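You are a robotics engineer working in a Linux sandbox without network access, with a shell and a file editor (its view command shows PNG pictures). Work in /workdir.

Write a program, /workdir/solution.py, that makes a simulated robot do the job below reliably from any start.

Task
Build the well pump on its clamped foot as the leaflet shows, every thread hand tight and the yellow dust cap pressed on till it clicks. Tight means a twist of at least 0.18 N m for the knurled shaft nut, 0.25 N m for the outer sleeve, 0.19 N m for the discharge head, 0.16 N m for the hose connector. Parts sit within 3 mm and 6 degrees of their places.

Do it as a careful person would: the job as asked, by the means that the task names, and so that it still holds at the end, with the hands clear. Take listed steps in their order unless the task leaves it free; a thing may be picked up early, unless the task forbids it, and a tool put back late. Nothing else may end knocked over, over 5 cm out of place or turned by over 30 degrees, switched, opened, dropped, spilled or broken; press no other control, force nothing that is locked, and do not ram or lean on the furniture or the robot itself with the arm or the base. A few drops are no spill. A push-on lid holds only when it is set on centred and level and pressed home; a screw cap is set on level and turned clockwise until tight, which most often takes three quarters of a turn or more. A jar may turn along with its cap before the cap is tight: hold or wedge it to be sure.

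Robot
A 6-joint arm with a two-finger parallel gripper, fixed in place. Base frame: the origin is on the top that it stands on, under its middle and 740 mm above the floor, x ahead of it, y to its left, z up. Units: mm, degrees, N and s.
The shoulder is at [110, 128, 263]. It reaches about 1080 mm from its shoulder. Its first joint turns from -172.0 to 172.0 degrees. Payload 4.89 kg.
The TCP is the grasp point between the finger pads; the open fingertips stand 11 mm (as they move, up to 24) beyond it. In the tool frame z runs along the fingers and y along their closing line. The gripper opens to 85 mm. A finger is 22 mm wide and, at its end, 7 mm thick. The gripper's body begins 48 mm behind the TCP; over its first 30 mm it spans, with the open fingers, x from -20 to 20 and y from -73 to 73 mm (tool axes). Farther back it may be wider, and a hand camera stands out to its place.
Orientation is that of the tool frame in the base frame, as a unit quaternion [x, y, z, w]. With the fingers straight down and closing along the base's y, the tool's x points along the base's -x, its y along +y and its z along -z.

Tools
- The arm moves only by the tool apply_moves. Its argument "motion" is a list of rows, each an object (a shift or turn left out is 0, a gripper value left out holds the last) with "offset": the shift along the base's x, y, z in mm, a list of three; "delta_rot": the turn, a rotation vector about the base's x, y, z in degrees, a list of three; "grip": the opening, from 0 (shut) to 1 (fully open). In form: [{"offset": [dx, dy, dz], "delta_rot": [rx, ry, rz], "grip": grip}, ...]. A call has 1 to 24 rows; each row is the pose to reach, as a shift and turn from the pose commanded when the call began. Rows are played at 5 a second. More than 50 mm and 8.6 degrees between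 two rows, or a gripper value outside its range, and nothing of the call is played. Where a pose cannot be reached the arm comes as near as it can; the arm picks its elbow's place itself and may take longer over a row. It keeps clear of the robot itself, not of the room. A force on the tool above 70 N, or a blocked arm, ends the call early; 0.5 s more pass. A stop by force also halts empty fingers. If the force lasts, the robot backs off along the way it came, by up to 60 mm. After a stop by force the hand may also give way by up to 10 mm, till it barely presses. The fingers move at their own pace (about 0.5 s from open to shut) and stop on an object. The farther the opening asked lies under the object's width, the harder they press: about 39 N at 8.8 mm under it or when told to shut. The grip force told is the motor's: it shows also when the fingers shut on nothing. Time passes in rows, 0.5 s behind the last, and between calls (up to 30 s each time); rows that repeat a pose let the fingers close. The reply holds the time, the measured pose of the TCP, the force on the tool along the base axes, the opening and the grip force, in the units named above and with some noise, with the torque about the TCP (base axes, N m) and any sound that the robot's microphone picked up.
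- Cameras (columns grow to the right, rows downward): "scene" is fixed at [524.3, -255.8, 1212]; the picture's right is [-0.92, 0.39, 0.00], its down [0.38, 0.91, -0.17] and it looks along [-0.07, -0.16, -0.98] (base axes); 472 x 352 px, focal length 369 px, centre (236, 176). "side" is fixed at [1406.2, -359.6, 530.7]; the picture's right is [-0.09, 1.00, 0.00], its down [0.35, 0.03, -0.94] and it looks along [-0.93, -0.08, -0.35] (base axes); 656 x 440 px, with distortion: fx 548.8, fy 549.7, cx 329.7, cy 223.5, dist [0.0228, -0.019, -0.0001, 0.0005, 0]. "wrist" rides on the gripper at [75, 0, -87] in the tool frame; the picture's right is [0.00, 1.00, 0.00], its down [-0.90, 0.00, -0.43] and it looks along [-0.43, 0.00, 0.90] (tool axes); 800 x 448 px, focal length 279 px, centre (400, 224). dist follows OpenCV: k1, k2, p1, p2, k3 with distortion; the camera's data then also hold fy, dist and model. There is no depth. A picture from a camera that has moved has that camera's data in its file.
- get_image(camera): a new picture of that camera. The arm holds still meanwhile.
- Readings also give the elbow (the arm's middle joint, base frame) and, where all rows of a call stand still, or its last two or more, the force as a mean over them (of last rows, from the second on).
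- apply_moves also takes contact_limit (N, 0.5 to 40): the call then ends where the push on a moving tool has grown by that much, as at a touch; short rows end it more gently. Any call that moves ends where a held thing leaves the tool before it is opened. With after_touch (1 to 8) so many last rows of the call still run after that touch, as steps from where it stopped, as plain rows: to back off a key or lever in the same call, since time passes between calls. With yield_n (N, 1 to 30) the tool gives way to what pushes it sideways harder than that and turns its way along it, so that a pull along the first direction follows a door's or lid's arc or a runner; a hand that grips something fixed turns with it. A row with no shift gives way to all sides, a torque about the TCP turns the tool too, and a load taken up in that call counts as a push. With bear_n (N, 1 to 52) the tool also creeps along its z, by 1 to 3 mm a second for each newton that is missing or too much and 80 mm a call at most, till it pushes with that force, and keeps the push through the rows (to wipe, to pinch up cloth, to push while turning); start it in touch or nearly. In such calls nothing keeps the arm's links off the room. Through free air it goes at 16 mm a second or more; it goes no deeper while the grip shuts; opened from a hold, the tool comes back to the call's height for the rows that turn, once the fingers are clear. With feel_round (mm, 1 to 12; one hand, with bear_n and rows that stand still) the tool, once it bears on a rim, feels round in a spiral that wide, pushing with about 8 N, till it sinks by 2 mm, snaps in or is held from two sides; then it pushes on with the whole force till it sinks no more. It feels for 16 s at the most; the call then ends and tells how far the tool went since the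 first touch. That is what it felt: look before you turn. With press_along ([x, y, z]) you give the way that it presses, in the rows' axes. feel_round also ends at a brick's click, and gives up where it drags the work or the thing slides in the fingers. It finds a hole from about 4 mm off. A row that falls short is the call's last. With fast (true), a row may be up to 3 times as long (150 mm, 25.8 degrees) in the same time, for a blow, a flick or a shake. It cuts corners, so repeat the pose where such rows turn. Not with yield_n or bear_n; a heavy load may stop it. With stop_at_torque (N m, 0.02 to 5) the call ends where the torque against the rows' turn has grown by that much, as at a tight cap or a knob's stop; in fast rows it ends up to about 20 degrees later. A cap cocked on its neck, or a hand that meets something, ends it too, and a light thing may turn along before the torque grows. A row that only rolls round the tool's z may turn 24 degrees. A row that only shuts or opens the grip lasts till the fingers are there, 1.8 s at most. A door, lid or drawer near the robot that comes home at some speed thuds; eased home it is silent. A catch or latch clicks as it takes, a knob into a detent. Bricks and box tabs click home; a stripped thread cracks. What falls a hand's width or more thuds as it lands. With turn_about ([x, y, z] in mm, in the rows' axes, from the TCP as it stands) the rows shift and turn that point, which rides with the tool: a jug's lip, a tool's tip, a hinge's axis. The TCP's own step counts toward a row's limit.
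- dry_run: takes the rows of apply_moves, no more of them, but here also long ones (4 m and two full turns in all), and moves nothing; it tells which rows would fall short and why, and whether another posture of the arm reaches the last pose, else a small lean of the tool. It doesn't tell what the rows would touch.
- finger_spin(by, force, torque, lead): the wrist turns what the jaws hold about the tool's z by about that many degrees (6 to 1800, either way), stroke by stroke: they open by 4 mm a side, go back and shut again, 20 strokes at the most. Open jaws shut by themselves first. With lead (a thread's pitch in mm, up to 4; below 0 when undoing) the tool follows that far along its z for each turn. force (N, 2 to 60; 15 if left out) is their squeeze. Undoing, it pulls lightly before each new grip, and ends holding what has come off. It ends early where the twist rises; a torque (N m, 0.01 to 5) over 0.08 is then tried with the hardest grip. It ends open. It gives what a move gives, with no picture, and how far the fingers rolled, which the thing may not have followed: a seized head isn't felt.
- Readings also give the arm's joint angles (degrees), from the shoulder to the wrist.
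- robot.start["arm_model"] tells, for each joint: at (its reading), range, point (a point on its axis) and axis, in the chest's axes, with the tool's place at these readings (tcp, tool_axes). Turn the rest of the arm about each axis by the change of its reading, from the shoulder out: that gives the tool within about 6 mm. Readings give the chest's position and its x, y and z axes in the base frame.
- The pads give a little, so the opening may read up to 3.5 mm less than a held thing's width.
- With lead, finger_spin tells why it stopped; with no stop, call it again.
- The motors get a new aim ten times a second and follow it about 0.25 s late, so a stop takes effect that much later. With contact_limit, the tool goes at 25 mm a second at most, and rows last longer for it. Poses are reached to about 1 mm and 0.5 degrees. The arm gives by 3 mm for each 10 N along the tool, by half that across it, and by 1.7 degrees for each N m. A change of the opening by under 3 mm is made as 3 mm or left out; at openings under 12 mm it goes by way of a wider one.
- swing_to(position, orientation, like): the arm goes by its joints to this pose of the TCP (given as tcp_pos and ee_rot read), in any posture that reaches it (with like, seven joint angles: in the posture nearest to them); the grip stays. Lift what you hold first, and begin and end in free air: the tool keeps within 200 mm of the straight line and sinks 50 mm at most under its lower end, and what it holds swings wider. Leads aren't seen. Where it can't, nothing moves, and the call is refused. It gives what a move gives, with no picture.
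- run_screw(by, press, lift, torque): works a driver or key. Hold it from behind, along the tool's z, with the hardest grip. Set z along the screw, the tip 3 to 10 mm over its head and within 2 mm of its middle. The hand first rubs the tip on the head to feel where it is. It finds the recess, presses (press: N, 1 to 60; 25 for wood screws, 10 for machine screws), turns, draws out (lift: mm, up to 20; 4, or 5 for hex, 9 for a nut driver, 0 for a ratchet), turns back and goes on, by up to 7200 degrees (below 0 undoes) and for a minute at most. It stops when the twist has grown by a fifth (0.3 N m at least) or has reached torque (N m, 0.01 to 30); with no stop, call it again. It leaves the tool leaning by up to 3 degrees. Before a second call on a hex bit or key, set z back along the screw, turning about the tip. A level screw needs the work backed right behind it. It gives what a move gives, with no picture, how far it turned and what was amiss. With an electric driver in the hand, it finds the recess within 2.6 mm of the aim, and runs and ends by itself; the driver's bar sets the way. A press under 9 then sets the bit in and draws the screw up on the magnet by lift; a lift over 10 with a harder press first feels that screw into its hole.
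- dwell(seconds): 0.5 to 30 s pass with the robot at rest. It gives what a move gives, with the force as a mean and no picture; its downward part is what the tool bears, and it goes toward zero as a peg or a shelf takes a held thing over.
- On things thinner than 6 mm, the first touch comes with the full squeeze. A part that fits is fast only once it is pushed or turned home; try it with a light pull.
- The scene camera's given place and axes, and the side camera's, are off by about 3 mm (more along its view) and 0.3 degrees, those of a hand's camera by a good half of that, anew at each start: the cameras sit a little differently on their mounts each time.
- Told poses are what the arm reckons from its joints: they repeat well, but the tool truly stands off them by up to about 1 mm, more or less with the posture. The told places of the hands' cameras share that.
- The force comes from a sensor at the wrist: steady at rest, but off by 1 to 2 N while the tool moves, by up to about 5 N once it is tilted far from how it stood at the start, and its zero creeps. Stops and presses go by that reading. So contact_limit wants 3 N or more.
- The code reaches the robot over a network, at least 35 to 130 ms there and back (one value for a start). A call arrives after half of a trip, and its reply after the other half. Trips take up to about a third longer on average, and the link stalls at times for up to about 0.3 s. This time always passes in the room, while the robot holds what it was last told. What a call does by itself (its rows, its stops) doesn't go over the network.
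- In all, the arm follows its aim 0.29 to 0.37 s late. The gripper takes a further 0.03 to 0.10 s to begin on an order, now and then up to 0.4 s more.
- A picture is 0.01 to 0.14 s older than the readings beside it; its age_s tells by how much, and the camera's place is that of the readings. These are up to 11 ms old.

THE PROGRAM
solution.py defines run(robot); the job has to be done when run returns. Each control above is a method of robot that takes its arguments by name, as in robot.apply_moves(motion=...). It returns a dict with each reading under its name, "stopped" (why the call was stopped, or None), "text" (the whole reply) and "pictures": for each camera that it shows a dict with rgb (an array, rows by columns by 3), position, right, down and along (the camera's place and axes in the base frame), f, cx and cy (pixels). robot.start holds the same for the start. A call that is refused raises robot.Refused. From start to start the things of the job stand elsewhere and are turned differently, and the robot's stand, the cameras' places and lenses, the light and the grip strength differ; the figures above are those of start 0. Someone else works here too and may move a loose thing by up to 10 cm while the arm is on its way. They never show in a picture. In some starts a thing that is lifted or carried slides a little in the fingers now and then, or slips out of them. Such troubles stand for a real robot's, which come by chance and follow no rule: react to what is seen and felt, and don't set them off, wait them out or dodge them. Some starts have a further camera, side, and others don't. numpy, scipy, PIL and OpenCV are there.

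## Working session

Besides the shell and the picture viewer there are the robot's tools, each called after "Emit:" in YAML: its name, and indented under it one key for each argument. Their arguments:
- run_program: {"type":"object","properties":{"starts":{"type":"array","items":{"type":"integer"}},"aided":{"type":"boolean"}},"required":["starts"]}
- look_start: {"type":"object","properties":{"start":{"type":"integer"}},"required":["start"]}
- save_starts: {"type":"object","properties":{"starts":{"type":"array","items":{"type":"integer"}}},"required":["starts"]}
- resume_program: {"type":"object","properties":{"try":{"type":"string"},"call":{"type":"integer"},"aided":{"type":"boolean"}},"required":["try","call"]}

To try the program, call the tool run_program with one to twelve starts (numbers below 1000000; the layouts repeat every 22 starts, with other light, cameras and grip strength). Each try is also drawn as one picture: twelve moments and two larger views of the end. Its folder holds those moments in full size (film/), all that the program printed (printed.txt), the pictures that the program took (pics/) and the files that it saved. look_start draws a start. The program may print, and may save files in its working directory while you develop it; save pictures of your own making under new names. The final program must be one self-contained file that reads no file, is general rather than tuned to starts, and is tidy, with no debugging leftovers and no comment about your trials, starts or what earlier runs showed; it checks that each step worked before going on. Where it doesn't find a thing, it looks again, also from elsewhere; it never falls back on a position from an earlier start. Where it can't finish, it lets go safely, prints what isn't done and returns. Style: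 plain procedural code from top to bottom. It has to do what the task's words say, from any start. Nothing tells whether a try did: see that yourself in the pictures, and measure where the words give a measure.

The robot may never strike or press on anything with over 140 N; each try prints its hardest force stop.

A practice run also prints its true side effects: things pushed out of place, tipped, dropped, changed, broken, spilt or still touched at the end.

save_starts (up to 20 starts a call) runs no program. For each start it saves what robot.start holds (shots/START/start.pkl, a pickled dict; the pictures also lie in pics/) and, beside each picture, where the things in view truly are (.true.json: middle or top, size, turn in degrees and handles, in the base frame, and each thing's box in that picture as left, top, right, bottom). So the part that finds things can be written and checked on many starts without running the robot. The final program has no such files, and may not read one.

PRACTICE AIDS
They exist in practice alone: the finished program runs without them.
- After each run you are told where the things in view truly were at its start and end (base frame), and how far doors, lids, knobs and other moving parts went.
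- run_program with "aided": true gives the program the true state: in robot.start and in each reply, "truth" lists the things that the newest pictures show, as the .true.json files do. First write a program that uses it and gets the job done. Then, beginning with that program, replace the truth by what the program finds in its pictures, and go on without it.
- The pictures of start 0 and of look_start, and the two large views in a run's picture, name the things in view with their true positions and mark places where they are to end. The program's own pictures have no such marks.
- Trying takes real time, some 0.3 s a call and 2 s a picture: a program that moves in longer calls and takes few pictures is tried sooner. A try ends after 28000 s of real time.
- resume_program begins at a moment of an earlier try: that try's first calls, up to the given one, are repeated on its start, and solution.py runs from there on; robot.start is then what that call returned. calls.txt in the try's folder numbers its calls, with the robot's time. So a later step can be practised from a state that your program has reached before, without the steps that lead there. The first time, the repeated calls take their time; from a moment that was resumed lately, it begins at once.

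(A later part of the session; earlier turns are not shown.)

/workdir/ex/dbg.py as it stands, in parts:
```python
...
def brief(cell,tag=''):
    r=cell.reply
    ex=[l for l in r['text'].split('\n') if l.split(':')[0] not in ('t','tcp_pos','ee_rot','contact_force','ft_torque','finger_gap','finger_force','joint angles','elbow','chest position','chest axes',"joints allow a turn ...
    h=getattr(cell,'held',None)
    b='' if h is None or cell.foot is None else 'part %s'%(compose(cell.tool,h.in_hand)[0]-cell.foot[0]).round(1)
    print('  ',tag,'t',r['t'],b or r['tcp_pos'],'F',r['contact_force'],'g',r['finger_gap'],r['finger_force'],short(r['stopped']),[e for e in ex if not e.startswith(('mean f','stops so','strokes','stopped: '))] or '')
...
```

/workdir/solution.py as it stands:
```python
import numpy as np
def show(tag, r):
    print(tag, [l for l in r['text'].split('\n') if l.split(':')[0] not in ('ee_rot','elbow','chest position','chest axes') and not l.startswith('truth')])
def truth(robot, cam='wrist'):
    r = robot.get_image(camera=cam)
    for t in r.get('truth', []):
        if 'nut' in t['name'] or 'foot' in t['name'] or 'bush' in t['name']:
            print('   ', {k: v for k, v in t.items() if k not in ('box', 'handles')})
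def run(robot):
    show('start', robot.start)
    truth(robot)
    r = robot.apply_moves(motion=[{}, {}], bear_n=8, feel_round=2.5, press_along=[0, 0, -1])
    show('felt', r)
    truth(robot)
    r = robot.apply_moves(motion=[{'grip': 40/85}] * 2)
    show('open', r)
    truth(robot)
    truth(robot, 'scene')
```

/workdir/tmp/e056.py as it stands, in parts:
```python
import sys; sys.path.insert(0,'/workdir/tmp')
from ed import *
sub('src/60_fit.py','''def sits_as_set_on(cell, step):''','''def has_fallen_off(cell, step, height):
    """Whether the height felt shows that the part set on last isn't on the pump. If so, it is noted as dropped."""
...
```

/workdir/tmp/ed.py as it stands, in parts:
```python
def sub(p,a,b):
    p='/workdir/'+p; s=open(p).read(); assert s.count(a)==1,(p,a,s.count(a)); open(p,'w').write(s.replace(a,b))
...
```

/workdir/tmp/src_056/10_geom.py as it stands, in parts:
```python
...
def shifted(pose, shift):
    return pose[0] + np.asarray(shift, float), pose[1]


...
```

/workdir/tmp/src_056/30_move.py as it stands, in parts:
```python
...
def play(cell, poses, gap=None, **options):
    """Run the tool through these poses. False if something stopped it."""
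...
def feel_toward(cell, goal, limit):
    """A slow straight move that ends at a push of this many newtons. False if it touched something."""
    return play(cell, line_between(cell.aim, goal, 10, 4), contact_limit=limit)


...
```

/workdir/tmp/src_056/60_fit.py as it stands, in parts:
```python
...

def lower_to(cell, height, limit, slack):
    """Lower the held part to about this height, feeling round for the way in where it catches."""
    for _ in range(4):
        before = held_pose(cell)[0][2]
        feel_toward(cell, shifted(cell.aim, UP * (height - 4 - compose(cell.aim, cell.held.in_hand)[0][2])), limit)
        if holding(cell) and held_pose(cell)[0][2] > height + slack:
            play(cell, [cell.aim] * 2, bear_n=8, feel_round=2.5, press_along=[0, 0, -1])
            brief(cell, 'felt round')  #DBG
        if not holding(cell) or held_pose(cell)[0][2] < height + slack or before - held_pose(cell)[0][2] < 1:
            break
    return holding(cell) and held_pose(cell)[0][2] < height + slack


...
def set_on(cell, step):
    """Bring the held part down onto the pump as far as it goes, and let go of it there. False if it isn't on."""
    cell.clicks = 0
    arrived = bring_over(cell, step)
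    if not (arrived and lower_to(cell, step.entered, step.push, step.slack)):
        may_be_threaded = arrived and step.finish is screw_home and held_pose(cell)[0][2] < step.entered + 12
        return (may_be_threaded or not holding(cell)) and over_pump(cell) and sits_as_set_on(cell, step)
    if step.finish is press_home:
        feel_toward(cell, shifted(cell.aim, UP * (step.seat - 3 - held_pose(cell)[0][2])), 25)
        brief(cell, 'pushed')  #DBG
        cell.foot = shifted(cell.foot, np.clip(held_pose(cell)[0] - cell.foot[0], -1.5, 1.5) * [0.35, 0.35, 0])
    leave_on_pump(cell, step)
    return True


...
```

```bash
cd /workdir && python3 - <<'EOF'
import sys
sys.path.insert(0,'/workdir/tmp')
from ed import sub
sub('src/60_fit.py','''def lower_to(cell, height, limit, slack):''','''def feel_round(cell):
    """Bear lightly on the held part and move it round a little, so that it sinks in if it has caught on a rim."""
    play(cell, [cell.aim] * 2, bear_n=8, feel_round=2.5, press_along=[0, 0, -1])
    brief(cell, 'felt round')  #DBG


def lower_to(cell, height, limit, slack):''')
sub('src/60_fit.py','''            play(cell, [cell.aim] * 2, bear_n=8, feel_round=2.5, press_along=[0, 0, -1])
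            brief(cell, 'felt round')  #DBG
        if not''','''            feel_round(cell)
        if not''')
sub('src/60_fit.py','''    if step.finish is press_home:
        feel_toward(cell, shifted(cell.aim, UP * (step.seat - 3''','''    if step.kind is NUT:  # it goes only 2 mm onto the shaft, too little to tell by its height
        feel_round(cell)
    if step.finish is press_home:
        feel_toward(cell, shifted(cell.aim, UP * (step.seat - 3''')
EOF
./mk < ex/plain.py; python3 -c "import ast;ast.parse(open('solution.py').read())"; sed -n 20,40p src/60_fit.py; cat sm; cat pr
for k in "outer sleeve" "discharge head" "hose connector" "dust cap" "valve poppet" "shaft bush"; do echo "== $k"; for f in runs/05[4-6]_*/printed.txt; do awk -v f=$f -v k="picking $k" 'index($0,k){c=1;next} /PUT|picking/{c=0} c&&/contact_limit/&&/part/{print $0; c=0}' $f; done | grep -o "part \[[^]]*\]" | tr -d '[]' | awk '{printf "%s ", $4}'; echo; done
```

```text
def feel_round(cell):
    """Bear lightly on the held part and move it round a little, so that it sinks in if it has caught on a rim."""
    play(cell, [cell.aim] * 2, bear_n=8, feel_round=2.5, press_along=[0, 0, -1])
    brief(cell, 'felt round')  #DBG


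def lower_to(cell, height, limit, slack):
    """Lower the held part to about this height, feeling round for the way in where it catches."""
    for _ in range(4):
        before = held_pose(cell)[0][2]
        feel_toward(cell, shifted(cell.aim, UP * (height - 4 - compose(cell.aim, cell.held.in_hand)[0][2])), limit)
        if holding(cell) and held_pose(cell)[0][2] > height + slack:
            feel_round(cell)
        if not holding(cell) or held_pose(cell)[0][2] < height + slack or before - held_pose(cell)[0][2] < 1:
            break
    return holding(cell) and held_pose(cell)[0][2] < height + slack


def rise(cell, margin=18):
    """Go straight up till the fingertips, and what they hold, are above the pump."""
#!/bin/bash
# summary of a batch: sm 039
for d in runs/$1_start*; do f=$d/printed.txt
echo "${d#runs/}: retries $(grep -c RETRY $f) lost $(grep LOST $f | awk '{printf $NF" "}') early $(grep EARLY $f | awk '{printf $3" "}') | $(grep -E 'Stopped|built|Error' $f | cut -c1-70)"; done
#!/bin/bash
# print a run's log, shortened: pr 029_start1 [width]
cat runs/$1/printed.txt | sed -e "s/{'bear_n': 8, 'feel_round'.*//; s/it sank and bears again, or is held from two sides/SANK/; s/the tool went since the first touch/went/; s/{'contact_limit': \([0-9]*\)}/L\1/; s/the twist at the wrist rose to the torque asked for/TWIST/" | grep -v '^ *$' | cut -c1-${2:-150}
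== outer sleeve
49.7 49.5 50.1 49.5 50. 49.6 49.9 49.6 49.3 121.5 49.5 49.4 49.9 140.2 49.4 49.4 49.5 49.3 49.7 49.7 49.7 49.7 53.7 49.6 120.8 49.9 
== discharge head
163.4 163.5 165.1 163.6 163.8 163.4 163.3 163.4 163.5 163.1 168.6 163.5 168. 163.5 163.2 163.1 169.1 163.6 163.1 163.4 163.4 163.4 163.3 163.5 
== hose connector
191.3 191.1 191.6 191.3 191.7 191.2 191.5 191.2 191.7 191.7 191.2 191.8 191.2 191.2 191.3 191.3 195. 191.5 191.6 191.2 191.6 191.7 191.5 
== dust cap
215.9 216.2 216.4 216.3 215.3 216.3 215.9 216.2 216.2 216.2 216.5 216. 226.5 226.4 226.3 215.8 226.6 226.5 216.2 216.1 216.3 216.1 
== valve poppet
173.7 173.9 173.6 173.6 173.8 173.7 173.5 176.4 173.8 173.6 173.6 173.4 173.7 173.5 
== shaft bush
128.8 128.8 129. 129.7 130.6 129. 129. 130. 129.5 131.8 131.5 128.4 129.2 129.4 128.9 132.5 131.2 128.7 130.9 129.1 129.5 
```

```bash
cd /workdir && grep -n "part \[.* 195\. \]\|part \[.* 165\.1\]\|part \[.* 53\.7\]" -B2 -A9 runs/05[4-6]_*/printed.txt | cut -c1-230; echo; for k in "hose connector" ; do for f in runs/0[3-5]?_*/printed.txt; do awk -v f=$f -v k="picking $k" 'index($0,k){c=1;next} /PUT|picking/{c=0} c&&/contact_limit/&&/part/{print $0; c=0}' $f; done | grep -o "part \[[^]]*\]" | tr -d '[]' | awk '{printf "%s ", $4}'; echo; done
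```

```text
runs/055_start192/printed.txt-29-  picking diffuser bowl [ 192.58 -384.32    0.  ]
runs/055_start192/printed.txt-30-  grip [-0.83  0.45  0.  ] 0.97 50.8 38.0 y 0.37
runs/055_start192/printed.txt:31:   {'contact_limit': 6} t 209.4 part [ 0.1  0.3 53.7] F [1.2, -1.1, 0.1] g 50.8 37.7 TOUCH 
runs/055_start192/printed.txt-32-== DONE 3 t 212.5
runs/055_start192/printed.txt-33-rim [-0.4   1.7  -5.25] 0.99
runs/055_start192/printed.txt-34-PICK [ 235.49 -573.91   26.58] 270.0 -25.0 19.92
runs/055_start192/printed.txt-35-  picking stage impeller [ 235.49 -567.29    0.  ]
runs/055_start192/printed.txt-36-  grip [-0.89  0.14  0.  ] 0.85 40.0 38.2 y 0.1
runs/055_start192/printed.txt-37-   {'contact_limit': 12} t 231.7 part [  0.    0.4 129.9] F [1.7, -1.3, -2.4] g 40.0 38.0 TOUCH 
runs/055_start192/printed.txt-38-   pushed t 234.7 part [ 0.1  0.4 77.9] F [0.0, 3.5, 18.2] g 40.0 38.1  
runs/055_start192/printed.txt-39-   {'contact_limit': 4} t 243.3 [300.5, -313.1, 113.6] F [1.9, -1.1, -0.4] g 19.5 0.1 TOUCH 
runs/055_start192/printed.txt-40-  top 3.08
--
runs/055_start192/printed.txt-144-  picking discharge head [383.15 -49.89   0.  ]
runs/055_start192/printed.txt-145-  grip [-2.11 -0.3   0.  ] 0.79 42.5 37.5 y -0.66
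runs/055_start192/printed.txt:146:   {'contact_limit': 8} t 1027.4 part [ -0.4  -1.3 165.1] F [0.4, -0.3, -3.2] g 42.5 38.3 TOUCH 
runs/055_start192/printed.txt-147-   spin t 1082.0 [300.1, -310.0, 200.1] F [0.9, -0.2, -0.5] g 64.5 0.2  ['fingers rolled: 720.0']
runs/055_start192/printed.txt-148-   spin t 1112.5 [299.9, -309.6, 199.0] F [0.2, 0.0, -0.4] g 64.5 0.0  ['fingers rolled: 360.0']
runs/055_start192/printed.txt-149-   spin t 1125.9 [300.1, -310.3, 198.9] F [0.3, 0.4, -0.1] g 63.9 0.1 the twist at the wrist rose to the torque asked for ['fingers rolled: 1.0']
runs/055_start192/printed.txt-150-  twist [0.24 0.34 0.32 0.36] 0.34 0.02 42.8
runs/055_start192/printed.txt-151-   {'contact_limit': 4} t 1145.4 [300.4, -310.5, 217.2] F [0.6, 0.1, 0.8] g 28.5 0.2 TOUCH 
runs/055_start192/printed.txt-152-  top -0.2
runs/055_start192/printed.txt-153-== DONE 14 t 1146.5
runs/055_start192/printed.txt-154-rim [ -1.24   1.59 -16.5 ] 0.97
runs/055_start192/printed.txt-155-PICK [ 152.67 -249.22   46.54] 270.0 -45.0 8.23
--
runs/055_start194/printed.txt-35-  picking diffuser bowl [ 446.4  -425.95    0.  ]
runs/055_start194/printed.txt-36-  grip [-0.37 -0.1   0.  ] 1.0 50.9 39.3 y 0.09
runs/055_start194/printed.txt:37:   {'contact_limit': 6} t 251.4 part [ 0.1  0.4 53.7] F [1.4, 0.8, 1.7] g 50.9 39.4 TOUCH 
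runs/055_start194/printed.txt-38-== DONE 3 t 254.5
runs/055_start194/printed.txt-39-rim [-2.57  1.33 -5.25] 1.0
runs/055_start194/printed.txt-40-PICK [ 231.47 -587.94   26.58] 200.0 -25.0 18.44
runs/055_start194/printed.txt-41-  picking stage impeller [ 237.7  -585.67    0.  ]
runs/055_start194/printed.txt-42-  grip [-0.65  0.83  0.  ] 0.78 39.6 39.1 y 0.77
runs/055_start194/printed.txt-43-   {'contact_limit': 12} t 275.8 part [  0.8   0.5 135.5] F [2.9, -0.6, -7.2] g 39.6 38.7 TOUCH 
runs/055_start194/printed.txt-44-   {'bear_n': 8, 'feel_round': 2.5, 'press_along': [0, 0, -1]} t 280.3 part [  0.9   0.8 131.1] F [1.6, 1.6, 0.4] g 39.6 38.9 it sank and bears again, or is held from two sides ['the tool went sinc
runs/055_start194/printed.txt-45-   felt round t 280.3 part [  0.9   0.8 131.1] F [1.6, 1.6, 0.4] g 39.6 38.9 it sank and bears again, or is held from two sides ['the tool went since the first touch: [0.0, -0.1, -4.1]']
runs/055_start194/printed.txt-46-   pushed t 283.3 part [ 1.1  0.7 76.4] F [-0.2, 4.5, 14.7] g 39.6 38.9  
--
runs/056_start211/printed.txt-25-  picking diffuser bowl [ 249.26 -280.92    0.  ]
runs/056_start211/printed.txt-26-  grip [-0.44  0.24  0.  ] 1.0 50.8 35.0 y 0.19
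runs/056_start211/printed.txt:27:   {'contact_limit': 6} t 187.9 part [-0.1 -0.4 53.7] F [-0.5, 0.4, 0.0] g 50.8 35.4 TOUCH 
runs/056_start211/printed.txt-28-== DONE 3 t 191.1
runs/056_start211/printed.txt-29-rim [-1.71  0.84 -5.25] 0.97
runs/056_start211/printed.txt-30-PICK [ 188.19 -689.6    26.58] 270.0 -25.0 19.99
runs/056_start211/printed.txt-31-  picking stage impeller [ 188.19 -682.98    0.  ]
runs/056_start211/printed.txt-32-  grip [0.16 0.31 0.  ] 0.75 40.0 34.8 y -0.01
runs/056_start211/printed.txt-33-   {'contact_limit': 12} t 210.3 part [ -0.1  -0.3 133.3] F [-0.7, -1.1, -6.3] g 40.0 34.7 TOUCH 
runs/056_start211/printed.txt-34-   {'contact_limit': 25} t 212.0 part [ -0.4  -1.  125.6] F [-0.8, -2.1, -7.0] g 40.0 34.6 TOUCH 
runs/056_start211/printed.txt-35-   pushed t 212.0 part [ -0.4  -1.  125.6] F [-0.8, -2.1, -7.0] g 40.0 34.6 TOUCH 
runs/056_start211/printed.txt-36-   {'contact_limit': 4} t 218.1 [300.3, -412.0, 167.1] F [-0.7, -0.2, -0.1] g 19.6 0.0 TOUCH 
--
runs/056_start213/printed.txt-28-  picking diffuser bowl [ 636.76 -167.94    0.  ]
runs/056_start213/printed.txt-29-  grip [-0.18  0.06  0.  ] 1.0 50.8 34.5 y 0.24
runs/056_start213/printed.txt:30:   {'contact_limit': 6} t 205.1 part [ 0.1  0.1 53.7] F [-1.1, 1.6, 2.9] g 50.8 34.8 TOUCH 
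runs/056_start213/printed.txt-31-== DONE 3 t 208.4
runs/056_start213/printed.txt-32-rim [ 0.47 -1.32 -5.25] 1.0
runs/056_start213/printed.txt-33-PICK [ 597.8  -441.82   26.58] 270.0 -25.0 18.39
runs/056_start213/printed.txt-34-  picking stage impeller [ 597.8  -435.19    0.  ]
runs/056_start213/printed.txt-35-  grip [-0.28  0.35  0.  ] 0.78 39.6 35.0 y 0.23
runs/056_start213/printed.txt-36-   {'contact_limit': 12} t 228.4 part [  0.5  -0.3 137.4] F [0.1, 0.8, 1.3] g 39.6 34.9 TOUCH 
runs/056_start213/printed.txt-37-   {'bear_n': 8, 'feel_round': 2.5, 'press_along': [0, 0, -1]} t 235.8 part [  0.1   0.2 130.7] F [-0.4, 0.6, 2.0] g 39.6 34.9 it sank and bears again, or is held from two sides ['the tool went sin
runs/056_start213/printed.txt-38-   felt round t 235.8 part [  0.1   0.2 130.7] F [-0.4, 0.6, 2.0] g 39.6 34.9 it sank and bears again, or is held from two sides ['the tool went since the first touch: [0.0, 0.5, -1.5]']
runs/056_start213/printed.txt-39-   pushed t 238.9 part [ 0.5 -0.5 77.8] F [-2.4, 3.1, 21.1] g 39.6 34.8  
--
runs/056_start214/printed.txt-185-  picking hose connector [ 276.04 -549.89    0.  ]
runs/056_start214/printed.txt-186-  grip [-1.36  0.05  0.  ] 1.0 20.8 39.5 y -0.25
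runs/056_start214/printed.txt:187:   {'contact_limit': 6} t 1264.1 part [  0.3   0.3 195. ] F [0.3, 0.8, 1.7] g 20.8 40.6 TOUCH 
runs/056_start214/printed.txt-188-   spin t 1315.2 [299.6, -309.4, 232.1] F [-0.2, 0.4, 0.0] g 31.6 0.1  ['fingers rolled: 720.0']
runs/056_start214/printed.txt-189-   spin t 1350.1 [299.6, -309.5, 231.8] F [0.7, -0.1, -0.1] g 31.6 0.1 the twist at the wrist rose to the torque asked for ['fingers rolled: 321.0']
runs/056_start214/printed.txt-190-  flats 8.27
runs/056_start214/printed.txt-191-  twist [0.23 0.25 0.23 0.28 0.29 0.3 ] 0.29 -0.01 31.9
runs/056_start214/printed.txt-192-   {'contact_limit': 4} t 1380.7 [299.9, -310.3, 253.8] F [0.9, 0.4, 2.0] g 12.4 0.1 TOUCH 
runs/056_start214/printed.txt-193-  top 1.1
runs/056_start214/printed.txt-194-== DONE 16 t 1381.8
runs/056_start214/printed.txt-195-rim [-0.29  0.1  -8.5 ] 0.99
runs/056_start214/printed.txt-196-PICK [ 230.34 -180.48   30.03] 330.0 -20.0 15.79
--
runs/056_start219/printed.txt-120-  picking outer sleeve [ 338.47 -317.68    0.  ]
runs/056_start219/printed.txt-121-  grip [-1.71 -0.05  0.  ] 0.71 58.1 31.5 y 0.18
runs/056_start219/printed.txt:122:   {'contact_limit': 6} t 804.2 part [ 0.8 -0.5 53.7] F [-0.1, 0.7, -1.5] g 58.1 31.7 TOUCH 
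runs/056_start219/printed.txt-123-   spin t 857.9 [510.1, -100.0, 162.0] F [-0.2, 0.2, 0.0] g 72.4 0.1  ['fingers rolled: 720.0']
runs/056_start219/printed.txt-124-   spin t 916.8 [510.1, -100.0, 159.8] F [0.3, 0.1, 0.0] g 72.4 0.0 the twist at the wrist rose to the torque asked for ['fingers rolled: 691.0']
runs/056_start219/printed.txt-125-  twist [0.08 0.18 0.55 0.64] 0.49 -0.01 58.1
runs/056_start219/printed.txt-126-   {'contact_limit': 4} t 936.2 [510.2, -100.8, 188.2] F [0.8, 0.3, 1.1] g 50.4 0.1 TOUCH 
runs/056_start219/printed.txt-127-  top -0.79
runs/056_start219/printed.txt-128-== DONE 13 t 937.3
runs/056_start219/printed.txt-129-rim [ -2.55  -0.34 -17.5 ] 0.68
runs/056_start219/printed.txt-130-PICK [192.28 -90.31  41.53] 340.0 -45.0 7.23
runs/056_start219/printed.txt-131-  picking discharge head [184.79 -87.59   0.  ]

191.7 191.5 191.5 191.3 191.4 191.5 191.4 191.4 191.5 191.9 191.5 193.3 191.4 191.5 191.6 191.4 191.7 191.3 191.7 193.4 191.5 191.5 191.4 191.6 191.6 191.3 191.2 191.5 191.5 191.2 191.4 191.6 191.4 191.4 191.2 191.4 191.5 191.4 191.8 191.6 191.5 191.6 191.4 191.4 191.1 191.8 191.4 191.4 191.5 191.7 191.4 191.2 191.3 191.1 191.6 191.3 191.7 191.2 191.5 191.2 191.7 191.7 191.2 191.8 191.2 191.2 191.3 191.3 195. 191.5 191.6 191.2 191.6 191.7 191.5 
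```

Emit:
run_program:
  starts: [220,223,233,234,235,236]

```text
start 220: the program ran to its end; ended at 1336 s after 609 calls; force stops 0; side effects: none; picture: runs/059_start220/film.png
truly, at the start (base frame, mm): strainer ring middle [631.0, -478.0, 11.0], turned -64.0 degrees; stage impeller middle [460.0, -353.0, 5.0], turned -10.0 degrees; diffuser bowl middle [414.0, -485.0, 10.0], turned 84.0 degrees; stage impeller middle [421.0, -268.0, 5.0], turned 22.0 degrees; diffuser bowl middle [357.0, -370.0, 10.0], turned 25.0 degrees; stage impeller middle [525.0, -499.0, 5.0], turned -146.0 degrees; diffuser bowl middle [407.0, -654.0, 10.0], turned -60.0 degrees; stage impeller middle [570.0, -586.0, 5.0], turned 144.0 degrees; diffuser bowl middle [529.0, -838.0, 10.0], turned 61.0 degrees; bearing spider middle [644.0, -810.0, 6.0], turned 80.0 degrees; shaft bush middle [719.0, -732.0, 9.0], turned 76.0 degrees; valve poppet middle [232.0, -257.0, 17.0], turned -82.0 degrees; knurled shaft nut middle [115.0, -305.0, 5.0], turned -1.0 degrees; outer sleeve middle [123.0, -504.0, 30.0], turned -168.0 degrees; discharge head middle [16.0, -294.0, 18.0], turned 171.0 degrees; hose connector middle [341.0, -558.0, 16.0], turned -56.0 degrees
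truly, at the end (base frame, mm): strainer ring middle [291.0, -431.0, 33.0], turned -95.0 degrees; stage impeller middle [290.0, -431.0, 62.0], turned -46.0 degrees; diffuser bowl middle [290.0, -432.0, 81.0], turned 81.0 degrees; stage impeller middle [290.0, -431.0, 79.0], turned 15.0 degrees; diffuser bowl middle [290.0, -431.0, 64.0], turned -67.0 degrees; stage impeller middle [290.0, -431.0, 96.0], turned -164.0 degrees; diffuser bowl middle [290.0, -432.0, 98.0], turned -64.0 degrees; stage impeller middle [290.0, -432.0, 113.0], turned 134.0 degrees; diffuser bowl middle [290.0, -431.0, 115.0], turned -78.0 degrees; bearing spider middle [291.0, -431.0, 128.0], turned -168.0 degrees; shaft bush middle [291.0, -431.0, 134.0], turned 172.0 degrees; valve poppet middle [290.0, -431.0, 190.0], turned -83.0 degrees; knurled shaft nut middle [290.0, -431.0, 147.0], turned -9.0 degrees; outer sleeve middle [290.0, -431.0, 106.0], turned -62.0 degrees; discharge head middle [290.0, -431.0, 176.0], turned 131.0 degrees; hose connector middle [290.0, -431.0, 208.0], turned 14.0 degrees

start 223: the program ran to its end; ended at 1379 s after 571 calls; force stops 0; side effects: none; picture: runs/059_start223/film.png
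truly, at the start (base frame, mm): strainer ring middle [556.0, -651.0, 11.0], turned 57.0 degrees; stage impeller middle [479.0, -524.0, 5.0], turned 86.0 degrees; diffuser bowl middle [534.0, -447.0, 10.0], turned -149.0 degrees; stage impeller middle [658.0, -642.0, 5.0], turned 24.0 degrees; diffuser bowl middle [279.0, -564.0, 10.0], turned 179.0 degrees; stage impeller middle [393.0, -484.0, 5.0], turned 24.0 degrees; diffuser bowl middle [632.0, -518.0, 10.0], turned -176.0 degrees; stage impeller middle [495.0, -774.0, 5.0], turned -70.0 degrees; diffuser bowl middle [656.0, -800.0, 10.0], turned -162.0 degrees; bearing spider middle [440.0, -361.0, 6.0], turned -71.0 degrees; shaft bush middle [585.0, -569.0, 9.0], turned -117.0 degrees; valve poppet middle [127.0, -344.0, 17.0], turned -20.0 degrees; knurled shaft nut middle [352.0, -394.0, 5.0], turned 55.0 degrees; outer sleeve middle [304.0, -254.0, 30.0], turned 158.0 degrees; discharge head middle [187.0, -392.0, 18.0], turned -48.0 degrees; hose connector middle [216.0, -314.0, 16.0], turned -44.0 degrees
truly, at the end (base frame, mm): strainer ring middle [290.0, -432.0, 33.0], turned 70.0 degrees; stage impeller middle [290.0, -432.0, 79.0], turned 73.0 degrees; diffuser bowl middle [290.0, -432.0, 81.0], turned -166.0 degrees; stage impeller middle [290.0, -432.0, 113.0], turned 73.0 degrees; diffuser bowl middle [290.0, -432.0, 64.0], turned 177.0 degrees; stage impeller middle [290.0, -432.0, 62.0], turned 13.0 degrees; diffuser bowl middle [290.0, -432.0, 98.0], turned 122.0 degrees; stage impeller middle [290.0, -431.0, 96.0], turned -161.0 degrees; diffuser bowl middle [290.0, -432.0, 115.0], turned -44.0 degrees; bearing spider middle [290.0, -432.0, 128.0], turned -88.0 degrees; shaft bush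 middle [290.0, -432.0, 134.0], turned -136.0 degrees; valve poppet middle [290.0, -431.0, 190.0], turned 113.0 degrees; knurled shaft nut middle [290.0, -431.0, 147.0], turned -119.0 degrees; outer sleeve middle [290.0, -431.0, 106.0], turned 95.0 degrees; discharge head middle [290.0, -431.0, 176.0], turned -60.0 degrees; hose connector middle [290.0, -431.0, 208.0], turned 13.0 degrees

start 233: the program ran to its end; ended at 2042 s after 888 calls; force stops 0; side effects: none; picture: runs/059_start233/film.png
truly, at the start (base frame, mm): strainer ring middle [341.0, -721.0, 11.0], turned 124.0 degrees; stage impeller middle [189.0, -683.0, 5.0], turned -89.0 degrees; diffuser bowl middle [462.0, -458.0, 10.0], turned 143.0 degrees; stage impeller middle [379.0, -332.0, 5.0], turned -54.0 degrees; diffuser bowl middle [249.0, -281.0, 10.0], turned 115.0 degrees; stage impeller middle [482.0, -654.0, 5.0], turned 117.0 degrees; diffuser bowl middle [321.0, -817.0, 10.0], turned -72.0 degrees; stage impeller middle [494.0, -807.0, 5.0], turned -112.0 degrees; diffuser bowl middle [244.0, -613.0, 10.0], turned 7.0 degrees; bearing spider middle [376.0, -519.0, 6.0], turned 119.0 degrees; shaft bush middle [471.0, -528.0, 9.0], turned -44.0 degrees; valve poppet middle [343.0, -87.0, 16.0], turned 151.0 degrees; knurled shaft nut middle [150.0, -354.0, 5.0], turned -39.0 degrees; outer sleeve middle [467.0, -324.0, 29.0], turned 78.0 degrees; discharge head middle [466.0, -212.0, 17.0], turned -55.0 degrees; hose connector middle [231.0, -496.0, 16.0], turned -26.0 degrees
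truly, at the end (base frame, mm): strainer ring middle [300.0, -410.0, 33.0], turned 123.0 degrees; stage impeller middle [300.0, -410.0, 62.0], turned -90.0 degrees; diffuser bowl middle [300.0, -410.0, 64.0], turned 126.0 degrees; stage impeller middle [300.0, -410.0, 113.0], turned 32.0 degrees; diffuser bowl middle [299.0, -410.0, 98.0], turned 122.0 degrees; stage impeller middle [300.0, -410.0, 79.0], turned 90.0 degrees; diffuser bowl middle [300.0, -410.0, 115.0], turned -10.0 degrees; stage impeller middle [300.0, -410.0, 96.0], turned -30.0 degrees; diffuser bowl middle [300.0, -410.0, 81.0], turned 36.0 degrees; bearing spider middle [299.0, -409.0, 128.0], turned 82.0 degrees; shaft bush middle [299.0, -410.0, 134.0], turned -66.0 degrees; valve poppet middle [299.0, -409.0, 190.0], turned 120.0 degrees; knurled shaft nut middle [300.0, -410.0, 147.0], turned -62.0 degrees; outer sleeve middle [300.0, -410.0, 106.0], turned 65.0 degrees; discharge head middle [300.0, -410.0, 176.0], turned -81.0 degrees; hose connector middle [300.0, -410.0, 208.0], turned 109.0 degrees

start 234: the program ran to its end; ended at 1391 s after 583 calls; force stops 0; side effects: none; picture: runs/059_start234/film.png
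truly, at the start (base frame, mm): strainer ring middle [261.0, -517.0, 11.0], turned 12.0 degrees; stage impeller middle [461.0, -516.0, 5.0], turned -50.0 degrees; diffuser bowl middle [319.0, -784.0, 10.0], turned 84.0 degrees; stage impeller middle [191.0, -659.0, 5.0], turned -39.0 degrees; diffuser bowl middle [367.0, -667.0, 10.0], turned -92.0 degrees; stage impeller middle [490.0, -431.0, 5.0], turned 165.0 degrees; diffuser bowl middle [191.0, -778.0, 10.0], turned 55.0 degrees; stage impeller middle [346.0, -920.0, 5.0], turned -52.0 degrees; diffuser bowl middle [371.0, -580.0, 10.0], turned 12.0 degrees; bearing spider middle [438.0, -908.0, 6.0], turned 22.0 degrees; shaft bush middle [417.0, -371.0, 9.0], turned 90.0 degrees; valve poppet middle [238.0, -384.0, 16.0], turned -88.0 degrees; knurled shaft nut middle [136.0, -492.0, 5.0], turned 63.0 degrees; outer sleeve middle [242.0, -221.0, 29.0], turned -77.0 degrees; discharge head middle [119.0, -342.0, 17.0], turned -159.0 degrees; hose connector middle [393.0, -115.0, 16.0], turned -83.0 degrees
truly, at the end (base frame, mm): strainer ring middle [300.0, -410.0, 33.0], turned 12.0 degrees; stage impeller middle [300.0, -410.0, 79.0], turned -91.0 degrees; diffuser bowl middle [301.0, -410.0, 98.0], turned 127.0 degrees; stage impeller middle [300.0, -410.0, 96.0], turned -31.0 degrees; diffuser bowl middle [300.0, -410.0, 81.0], turned -93.0 degrees; stage impeller middle [300.0, -410.0, 62.0], turned 149.0 degrees; diffuser bowl middle [300.0, -410.0, 115.0], turned 68.0 degrees; stage impeller middle [300.0, -410.0, 113.0], turned 88.0 degrees; diffuser bowl middle [299.0, -410.0, 64.0], turned 11.0 degrees; bearing spider middle [300.0, -409.0, 128.0], turned 138.0 degrees; shaft bush middle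 [300.0, -409.0, 134.0], turned 70.0 degrees; valve poppet middle [300.0, -409.0, 190.0], turned -13.0 degrees; knurled shaft nut middle [300.0, -410.0, 147.0], turned 148.0 degrees; outer sleeve middle [300.0, -410.0, 106.0], turned 27.0 degrees; discharge head middle [300.0, -410.0, 176.0], turned -161.0 degrees; hose connector middle [300.0, -410.0, 207.0], turned -56.0 degrees

start 235: the program ran to its end; ended at 1331 s after 548 calls; force stops 0; side effects: none; picture: runs/059_start235/film.png
truly, at the start (base frame, mm): strainer ring middle [502.0, -166.0, 11.0], turned 84.0 degrees; stage impeller middle [650.0, -609.0, 5.0], turned -48.0 degrees; diffuser bowl middle [637.0, -168.0, 10.0], turned 178.0 degrees; stage impeller middle [809.0, -598.0, 5.0], turned 134.0 degrees; diffuser bowl middle [637.0, -321.0, 10.0], turned 36.0 degrees; stage impeller middle [598.0, -435.0, 5.0], turned 49.0 degrees; diffuser bowl middle [573.0, -504.0, 10.0], turned -131.0 degrees; stage impeller middle [492.0, -376.0, 5.0], turned -83.0 degrees; diffuser bowl middle [681.0, -408.0, 10.0], turned -25.0 degrees; bearing spider middle [753.0, -245.0, 6.0], turned 13.0 degrees; shaft bush middle [451.0, -321.0, 9.0], turned 92.0 degrees; valve poppet middle [441.0, -84.0, 17.0], turned -70.0 degrees; knurled shaft nut middle [343.0, -320.0, 5.0], turned -148.0 degrees; outer sleeve middle [258.0, -188.0, 30.0], turned 164.0 degrees; discharge head middle [551.0, -80.0, 18.0], turned -109.0 degrees; hose connector middle [395.0, -280.0, 16.0], turned 17.0 degrees
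truly, at the end (base frame, mm): strainer ring middle [432.0, -218.0, 33.0], turned 8.0 degrees; stage impeller middle [432.0, -219.0, 96.0], turned -103.0 degrees; diffuser bowl middle [432.0, -219.0, 64.0], turned 161.0 degrees; stage impeller middle [432.0, -219.0, 113.0], turned 14.0 degrees; diffuser bowl middle [432.0, -219.0, 81.0], turned 19.0 degrees; stage impeller middle [432.0, -219.0, 79.0], turned 72.0 degrees; diffuser bowl middle [432.0, -219.0, 115.0], turned -132.0 degrees; stage impeller middle [432.0, -219.0, 62.0], turned -105.0 degrees; diffuser bowl middle [432.0, -219.0, 98.0], turned -41.0 degrees; bearing spider middle [431.0, -219.0, 128.0], turned -5.0 degrees; shaft bush middle [431.0, -219.0, 134.0], turned 103.0 degrees; valve poppet middle [432.0, -220.0, 190.0], turned -86.0 degrees; knurled shaft nut middle [431.0, -219.0, 147.0], turned -135.0 degrees; outer sleeve middle [431.0, -219.0, 106.0], turned 97.0 degrees; discharge head middle [431.0, -219.0, 176.0], turned -146.0 degrees; hose connector middle [431.0, -219.0, 208.0], turned -17.0 degrees

start 236: the program ran to its end; ended at 1327 s after 566 calls; force stops 0; side effects: none; picture: runs/059_start236/film.png
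truly, at the start (base frame, mm): strainer ring middle [389.0, -257.0, 11.0], turned -157.0 degrees; stage impeller middle [236.0, -566.0, 5.0], turned -47.0 degrees; diffuser bowl middle [424.0, -554.0, 10.0], turned 159.0 degrees; stage impeller middle [450.0, -430.0, 5.0], turned 100.0 degrees; diffuser bowl middle [192.0, -383.0, 10.0], turned -113.0 degrees; stage impeller middle [367.0, -673.0, 5.0], turned -113.0 degrees; diffuser bowl middle [194.0, -677.0, 10.0], turned 41.0 degrees; stage impeller middle [420.0, -831.0, 5.0], turned 129.0 degrees; diffuser bowl middle [272.0, -766.0, 10.0], turned -100.0 degrees; bearing spider middle [492.0, -715.0, 6.0], turned -10.0 degrees; shaft bush middle [310.0, -491.0, 9.0], turned -61.0 degrees; valve poppet middle [153.0, -239.0, 16.0], turned 0.0 degrees; knurled shaft nut middle [372.0, -147.0, 5.0], turned -6.0 degrees; outer sleeve middle [326.0, -406.0, 29.0], turned 3.0 degrees; discharge head middle [383.0, -48.0, 17.0], turned -7.0 degrees; hose connector middle [502.0, -334.0, 16.0], turned -38.0 degrees
truly, at the end (base frame, mm): strainer ring middle [300.0, -310.0, 33.0], turned 158.0 degrees; stage impeller middle [300.0, -310.0, 79.0], turned -30.0 degrees; diffuser bowl middle [300.0, -310.0, 81.0], turned 159.0 degrees; stage impeller middle [300.0, -310.0, 62.0], turned 89.0 degrees; diffuser bowl middle [300.0, -310.0, 64.0], turned -99.0 degrees; stage impeller middle [300.0, -310.0, 96.0], turned -90.0 degrees; diffuser bowl middle [300.0, -310.0, 98.0], turned 56.0 degrees; stage impeller middle [300.0, -310.0, 113.0], turned -149.0 degrees; diffuser bowl middle [300.0, -310.0, 115.0], turned -86.0 degrees; bearing spider middle [300.0, -310.0, 128.0], turned 35.0 degrees; shaft bush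 middle [300.0, -311.0, 133.0], turned -46.0 degrees; valve poppet middle [300.0, -310.0, 190.0], turned 15.0 degrees; knurled shaft nut middle [300.0, -310.0, 147.0], turned -69.0 degrees; outer sleeve middle [300.0, -310.0, 106.0], turned 128.0 degrees; discharge head middle [300.0, -310.0, 176.0], turned -47.0 degrees; hose connector middle [300.0, -310.0, 208.0], turned 34.0 degrees
```

```bash
cd /workdir; ./sm 059; for s in 220 223 233 234 235 236; do echo == $s; ./pr 059_start$s 170 | grep -A9 "picking knurled" | grep -v "^$" | head -12; done
```

```text
059_start220: retries 0 lost  early  | The pump is built.
059_start223: retries 1 lost  early  | The pump is built.
059_start233: retries 6 lost impeller sleeve connector  early  | The pump is built.
059_start234: retries 0 lost  early  | The pump is built.
059_start235: retries 0 lost  early connector  | The pump is built.
059_start236: retries 0 lost  early poppet sleeve  | The pump is built.
== 220
  picking knurled shaft nut [ 115.75 -303.87    0.  ]
  grip [-2.08 -0.61  0.  ] 0.81 26.0 42.2 y -0.39
   L6 t 510.3 part [ -0.5   0.3 151.4] F [-2.9, 1.8, -0.2] g 26.0 41.7 TOUCH 
   felt round t 516.3 part [ -1.1   0.5 149.5] F [0.7, -0.9, 0.2] g 25.6 41.1 SANK ['went: [-1.3, 0.3, -2.6]']
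   spin t 568.2 [290.3, -431.2, 172.5] F [0.4, -0.5, 0.5] g 38.8 0.1  ['fingers rolled: 720.0']
   spin t 619.5 [289.9, -430.8, 170.4] F [0.0, -1.7, -0.1] g 38.8 0.1  ['fingers rolled: 720.0']
   spin t 670.6 [289.8, -431.3, 167.6] F [0.0, -1.0, -0.1] g 38.8 0.1  ['fingers rolled: 720.0']
   spin t 685.5 [289.8, -431.1, 167.6] F [0.5, -0.8, -0.2] g 38.8 0.0 TWIST ['fingers rolled: 39.0']
  twist [0.2  0.2  0.2  0.21 0.18 0.21 0.15 0.23 0.21 0.25 0.2  0.24 0.15 0.15 0.15 0.2  0.18 0.15 0.21 0.15 0.12 0.17 0.14 0.14 0.15 0.2  0.18 0.18 0.21 0.26 0.25 0.2  0
 0.25] 0.21 0.03 26.0
== 223
  picking knurled shaft nut [ 351.4 -393.8    0. ]
  grip [-0.59 -0.08  0.  ] 0.85 25.9 43.9 y 0.43
PUT [ 539.34 -474.57    0.  ] 26.82 tilt 0.21
   L5 t 552.6 part [249.4 -43.3  -0.1] F [-0.5, 0.5, 1.6] g 25.9 43.3 TOUCH 
rim [-0.35 -0.36 -5.05] 0.88
PICK [ 538.99 -474.93   25.2 ] 300.0 0.0 19.91
  picking knurled shaft nut [ 538.99 -474.93    0.  ]
  grip [-1.82 -0.03  0.  ] 0.96 25.9 43.5 y -0.22
   L6 t 574.0 part [ -0.5  -0.3 150. ] F [0.0, 0.4, 0.2] g 25.9 43.2 TOUCH 
   felt round t 579.1 part [ -0.5  -0.3 149.6] F [0.3, -0.2, 0.0] g 25.9 43.4 SANK ['went: [-0.2, 0.2, -0.3]']
   spin t 631.7 [290.1, -431.7, 174.8] F [0.0, 0.1, -0.6] g 38.9 0.0  ['fingers rolled: 720.0']
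   spin t 683.5 [289.8, -431.2, 171.6] F [-0.1, 0.1, -1.0] g 38.9 0.0  ['fingers rolled: 720.0']
== 233
  picking knurled shaft nut [ 151.17 -354.05    0.  ]
  grip [-1.59  0.58  0.  ] 0.96 26.0 34.2 y 0.59
PUT [ 448.95 -648.56    0.  ] 26.65 tilt 0.1
   L5 t 925.0 part [ 148.5 -239.     0.6] F [0.1, 0.0, 2.1] g 26.0 33.4 TOUCH 
rim [-0.45  0.4  -5.02] 0.89
PICK [ 448.5  -648.16   25.2 ] 290.0 0.0 19.98
  picking knurled shaft nut [ 448.5  -648.16    0.  ]
  grip [-1.86  0.83  0.  ] 0.93 26.0 33.9 y 0.53
   L6 t 947.7 part [  0.3   0.3 149.9] F [0.7, -0.9, 1.4] g 26.0 34.2 TOUCH 
   felt round t 953.1 part [  0.3   0.2 149.6] F [0.0, -1.2, 0.6] g 26.0 33.7 SANK ['went: [0.0, 0.3, -0.3]']
   spin t 1007.0 [299.8, -409.3, 172.0] F [0.7, -1.0, 0.4] g 38.7 0.1  ['fingers rolled: 720.0']
   spin t 1059.1 [299.8, -409.9, 170.0] F [0.4, -0.8, 0.4] g 38.7 0.1  ['fingers rolled: 720.0']
== 234
  picking knurled shaft nut [ 136.65 -492.83    0.  ]
  grip [-0.89  1.02  0.  ] 0.69 26.0 42.9 y 0.67
   L6 t 490.2 part [  0.6   0.5 149.5] F [-0.3, -0.2, 1.0] g 26.0 43.0 TOUCH 
   felt round t 495.7 part [  0.5   0.5 149.2] F [-1.5, -1.0, 0.8] g 26.0 42.7 SANK ['went: [0.1, 0.2, -0.3]']
   spin t 549.5 [300.1, -409.0, 174.8] F [0.3, -0.4, -0.5] g 38.9 0.1  ['fingers rolled: 720.0']
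   spin t 602.1 [300.5, -408.7, 171.0] F [0.4, -0.1, 0.0] g 38.9 0.0  ['fingers rolled: 720.0']
   spin t 668.9 [300.5, -409.0, 168.1] F [-0.4, -0.2, 0.0] g 38.9 0.2 TWIST ['fingers rolled: 691.0']
  twist [0.17 0.14 0.17 0.2  0.21 0.15 0.15 0.15 0.2  0.2  0.18 0.21 0.23 0.32 0.28] 0.27 0.01 26.0
   L4 t 699.2 [300.1, -409.5, 176.7] F [-0.3, -0.5, 1.5] g 11.5 0.0 TOUCH 
  top 1.0
== 235
  picking knurled shaft nut [ 344.03 -319.42    0.  ]
  grip [-1.42  0.49  0.  ] 0.9 26.1 37.6 y 1.18
   L6 t 502.6 part [ -0.1   0.8 149.7] F [0.0, -0.2, 1.1] g 26.1 37.7 TOUCH 
   felt round t 508.4 part [  0.    0.7 149.5] F [-0.3, -0.4, 1.2] g 26.1 38.1 SANK ['went: [0.0, 0.2, -0.2]']
   spin t 563.3 [431.9, -219.1, 172.8] F [-0.2, -0.6, -0.2] g 38.7 0.0  ['fingers rolled: 720.0']
   spin t 615.4 [431.5, -218.8, 169.2] F [-0.2, -0.9, -0.1] g 38.7 0.0  ['fingers rolled: 720.0']
   spin t 675.5 [431.7, -219.4, 168.5] F [0.1, -0.4, 0.1] g 38.7 0.0 TWIST ['fingers rolled: 686.0']
  twist [0.15 0.23 0.06 0.22 0.2  0.13 0.24 0.23 0.29 0.31] 0.28 0.01 26.1
   L4 t 701.0 [432.6, -219.2, 176.5] F [-0.6, -0.4, 1.4] g 11.7 0.1 TOUCH 
  top 0.8
== 236
  picking knurled shaft nut [ 372.71 -147.13    0.  ]
  grip [-0.94  0.52  0.  ] 0.75 25.9 32.6 y 0.66
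   L6 t 545.9 part [  0.1   0.3 149.8] F [0.6, 0.4, 1.6] g 25.9 32.7 TOUCH 
   felt round t 551.2 part [  0.1   0.3 149.5] F [0.1, -0.2, 0.8] g 25.9 32.7 SANK ['went: [-0.1, 0.2, -0.2]']
   spin t 604.1 [299.9, -309.2, 172.8] F [0.6, 0.2, -0.5] g 38.9 0.1  ['fingers rolled: 720.0']
   spin t 655.0 [299.5, -309.4, 170.9] F [0.3, 0.4, -0.9] g 38.9 0.0  ['fingers rolled: 720.0']
   spin t 705.2 [299.8, -309.6, 168.3] F [-0.1, 0.4, -1.5] g 38.9 0.1  ['fingers rolled: 720.0']
   spin t 724.5 [299.9, -309.5, 167.9] F [0.4, 0.3, -0.8] g 38.9 0.1 TWIST ['fingers rolled: 81.0']
  twist [0.1  0.32 0.28 0.32] 0.31 0.01 25.9
   L4 t 745.6 [299.8, -310.0, 176.6] F [-0.3, 0.5, 0.6] g 12.0 0.0 TOUCH 
```

```bash
cd /workdir && python3 - <<'EOF'
import re
a=open('runs/057_start223/calls.txt').read().split('\n')
prev=0
out=[]
for l in a:
    m=re.match(r'(\d+) ([\d.]+) s (\w+)(.*)',l)
    if m:
        out.append((int(m[1]),float(m[2]),m[3],m[4]))
print([o for o in out if o[3]][:10])
import itertools
s=''.join({'apply_moves':'m','get_image':'I','dry_run':'d','finger_spin':'S','dwell':'w'}.get(o[2],'?') for o in out)
for i in range(0,len(s),100): print(i+1, out[i][1], s[i:i+100])
b=[l.split()[3] for l in open('runs/059_start223/calls.txt') if len(l.split())>3]
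s=''.join({'apply_moves':'m','get_image':'I','dry_run':'d','finger_spin':'S','dwell':'w'}.get(o,'?') for o in b)
print()
for i in range(0,len(s),100): print(i+1, s[i:i+100])
EOF
```

```text
[]
1 2.7 mmmmImmmIImmmImmImmImmImmImmImmmImmImmImmImmImmImmImmmmmImmmmmmmmImmmmImmmmmmmmmmmmmmmmmmmmmmmmmmmmm
101 166.8 mmmmmmmmmmmmmmmmmmmmmmmmmmmmmmmmmmmmmmmmmmmmmmmmmmmmmmmmmmmmmmmmmmmmmImmmmImmmmmmmmImmmmImmmmmmmmmmm
201 302.4 mmmmmmmmmmmmmmmmmmmmmmmmImmmmImmmmmmmmImmmmmImmmmmmmmmmmmmmmmmmmmmmmmmImmmmImmmmmmmmImmmmImmmmmmmmmm
301 464.7 mmmmmmmmmmmmmImmmmImmmmmmmmmImmmmImmmmmmmmImmmmImmmmmmmmmmmmmmmmmmmmmmmmImmmmImmmmmmImmImmImmImmImmI
401 621.2 mmImmImmImmImmImmmmImmmmmmmmmmmSmSmSmSmwwwwwwwwmmmmmmmmmmmImmmmmmmmmImmImmImmImmmImmImmImmmmmmmmmmIm
501 946.0 mmmmmmmmmmmmImmmmImmmmmmmmmmmSmSmSmwwwwwwwwmmmmmmmmmmmmImmmmImmmmmmSmSmwwwwwwwwmmmmmmmmmmmImmmmImmmm
601 1297.4 mmmmImmmmmmmmmImmImmImmImmImmImmImmImmImmImmmmmmmmmmmImmImmImmImmmmmmmmmmmmImmImmImmImmImmmmImmmmmmS
701 1525.7 mSmmmmImmwwwwwwwwmmmmmmmmmmmmmmmmmImmmmImmmmmmmmmmmmmmmmmmmmmmmm

1 mmmmImmmIImmmImmImmImmImmImmImmmImmImmImmImmImmImmImmmmmImmmmmmmmImmmmImmmmmmmmmmmmmmmmmmmmmmmmmImmm
101 mImmmmmmmmImmmmImmmmmmmmmmmmmmmmmmmmmmmmmImmmmImmmmmmmmImmmmmImmmmmmmmmmmmmmmmmmmmmmImmmmImmmmmmmmIm
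201 mmmmmmmImmImmImmImmmImmImmmImmmmImmmmmmmmmmmmmmmmmmmmmmmmImmmmImmmmmmmmmImmmmImmmmmmmmImmmmImmmmmmmm
301 mmmmmmmmmmmmmmmmImmmmImmmmmmmImmmmImmmmmmmSmSmSmSmwwwwwwwwmmmmmmmmmmmmmImmmmmmmmmmImmmmmmmmmmmmmImmm
401 mImmmmmmSmSmwwwwwwwwmmmmmmmmmmmImmmmImmmmmmSmSmwwwwwwwwmmmmmmmmmmmmImmmmImmmmmmmmmIddmmmmmmmmmmmmmIm
501 mmmImmmmmmSmSmmmmImmwwwwwwwwmmmmmmmmmmmmmImmmmImmmmmmmmmmmmmmmmmmmmmmmm
```

View /workdir/runs/057_start223/film.png

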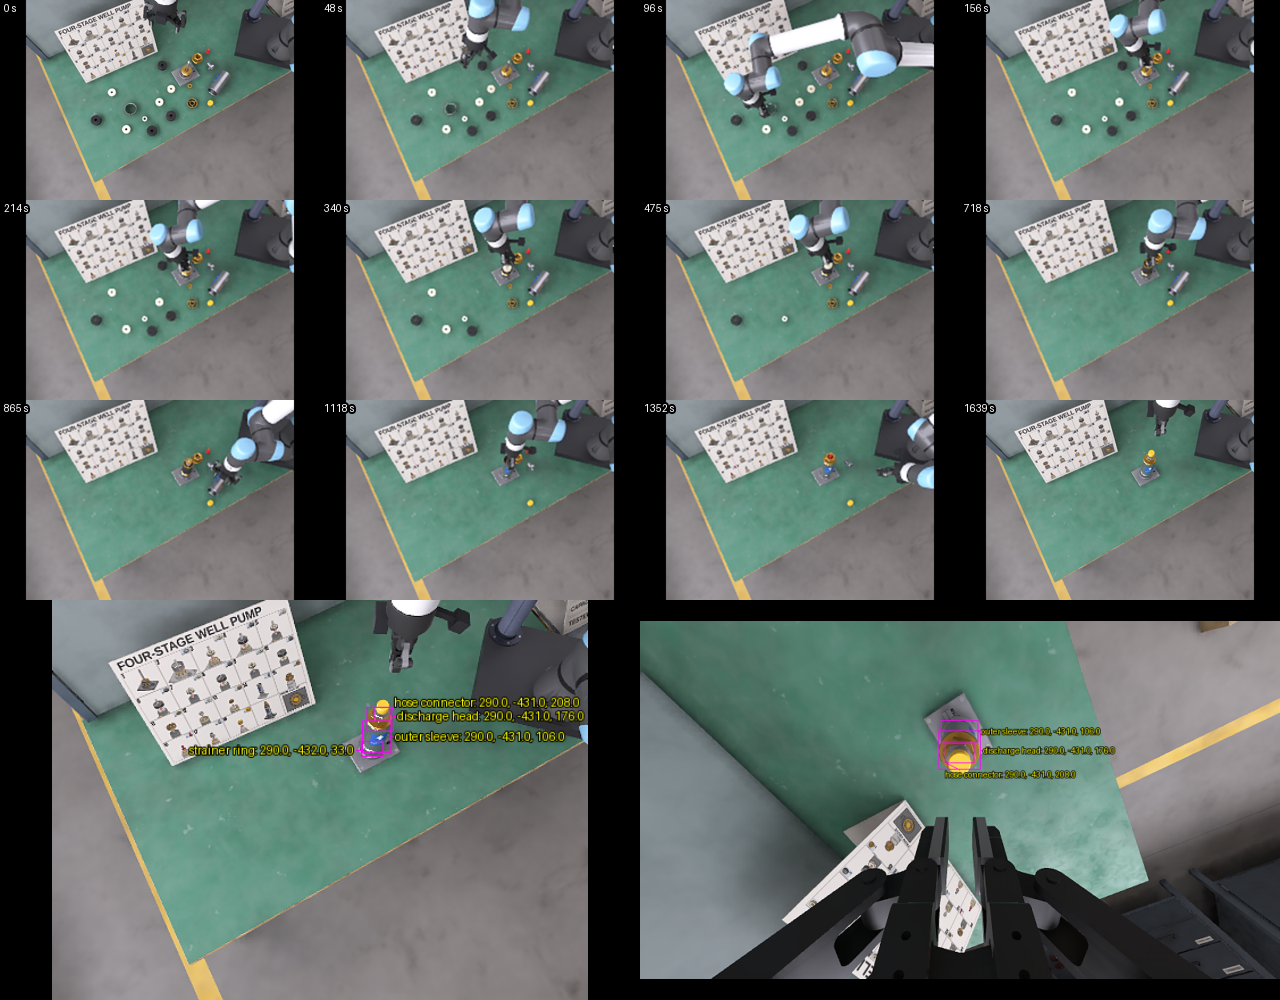

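```bash
cd /workdir && ./mkfinal && cp solution.py tmp/final_060.py && cp -r src tmp/src_060 && diff tmp/final_057.py solution.py; grep -n "DBG\|open(\|pickle\|truth" solution.py | head
```

```text
undefined set()
unused top ['run'] []
 unused in viewpoints {'score'}
 unused in bulk_of {'high', 'low'}
lines 1916 longest 128
1581a1582,1586
> def feel_round(cell):
>     """Bear lightly on the held part and move it round a little, so that it sinks in if it has caught on a rim."""
>     play(cell, [cell.aim] * 2, bear_n=8, feel_round=2.5, press_along=[0, 0, -1])
> 
> 
1588c1593
<             play(cell, [cell.aim] * 2, bear_n=8, feel_round=2.5, press_along=[0, 0, -1])
---
>             feel_round(cell)
1666a1672,1673
>     if step.kind is NUT:  # it goes only 2 mm onto the shaft, too little to tell by its height
>         feel_round(cell)
```

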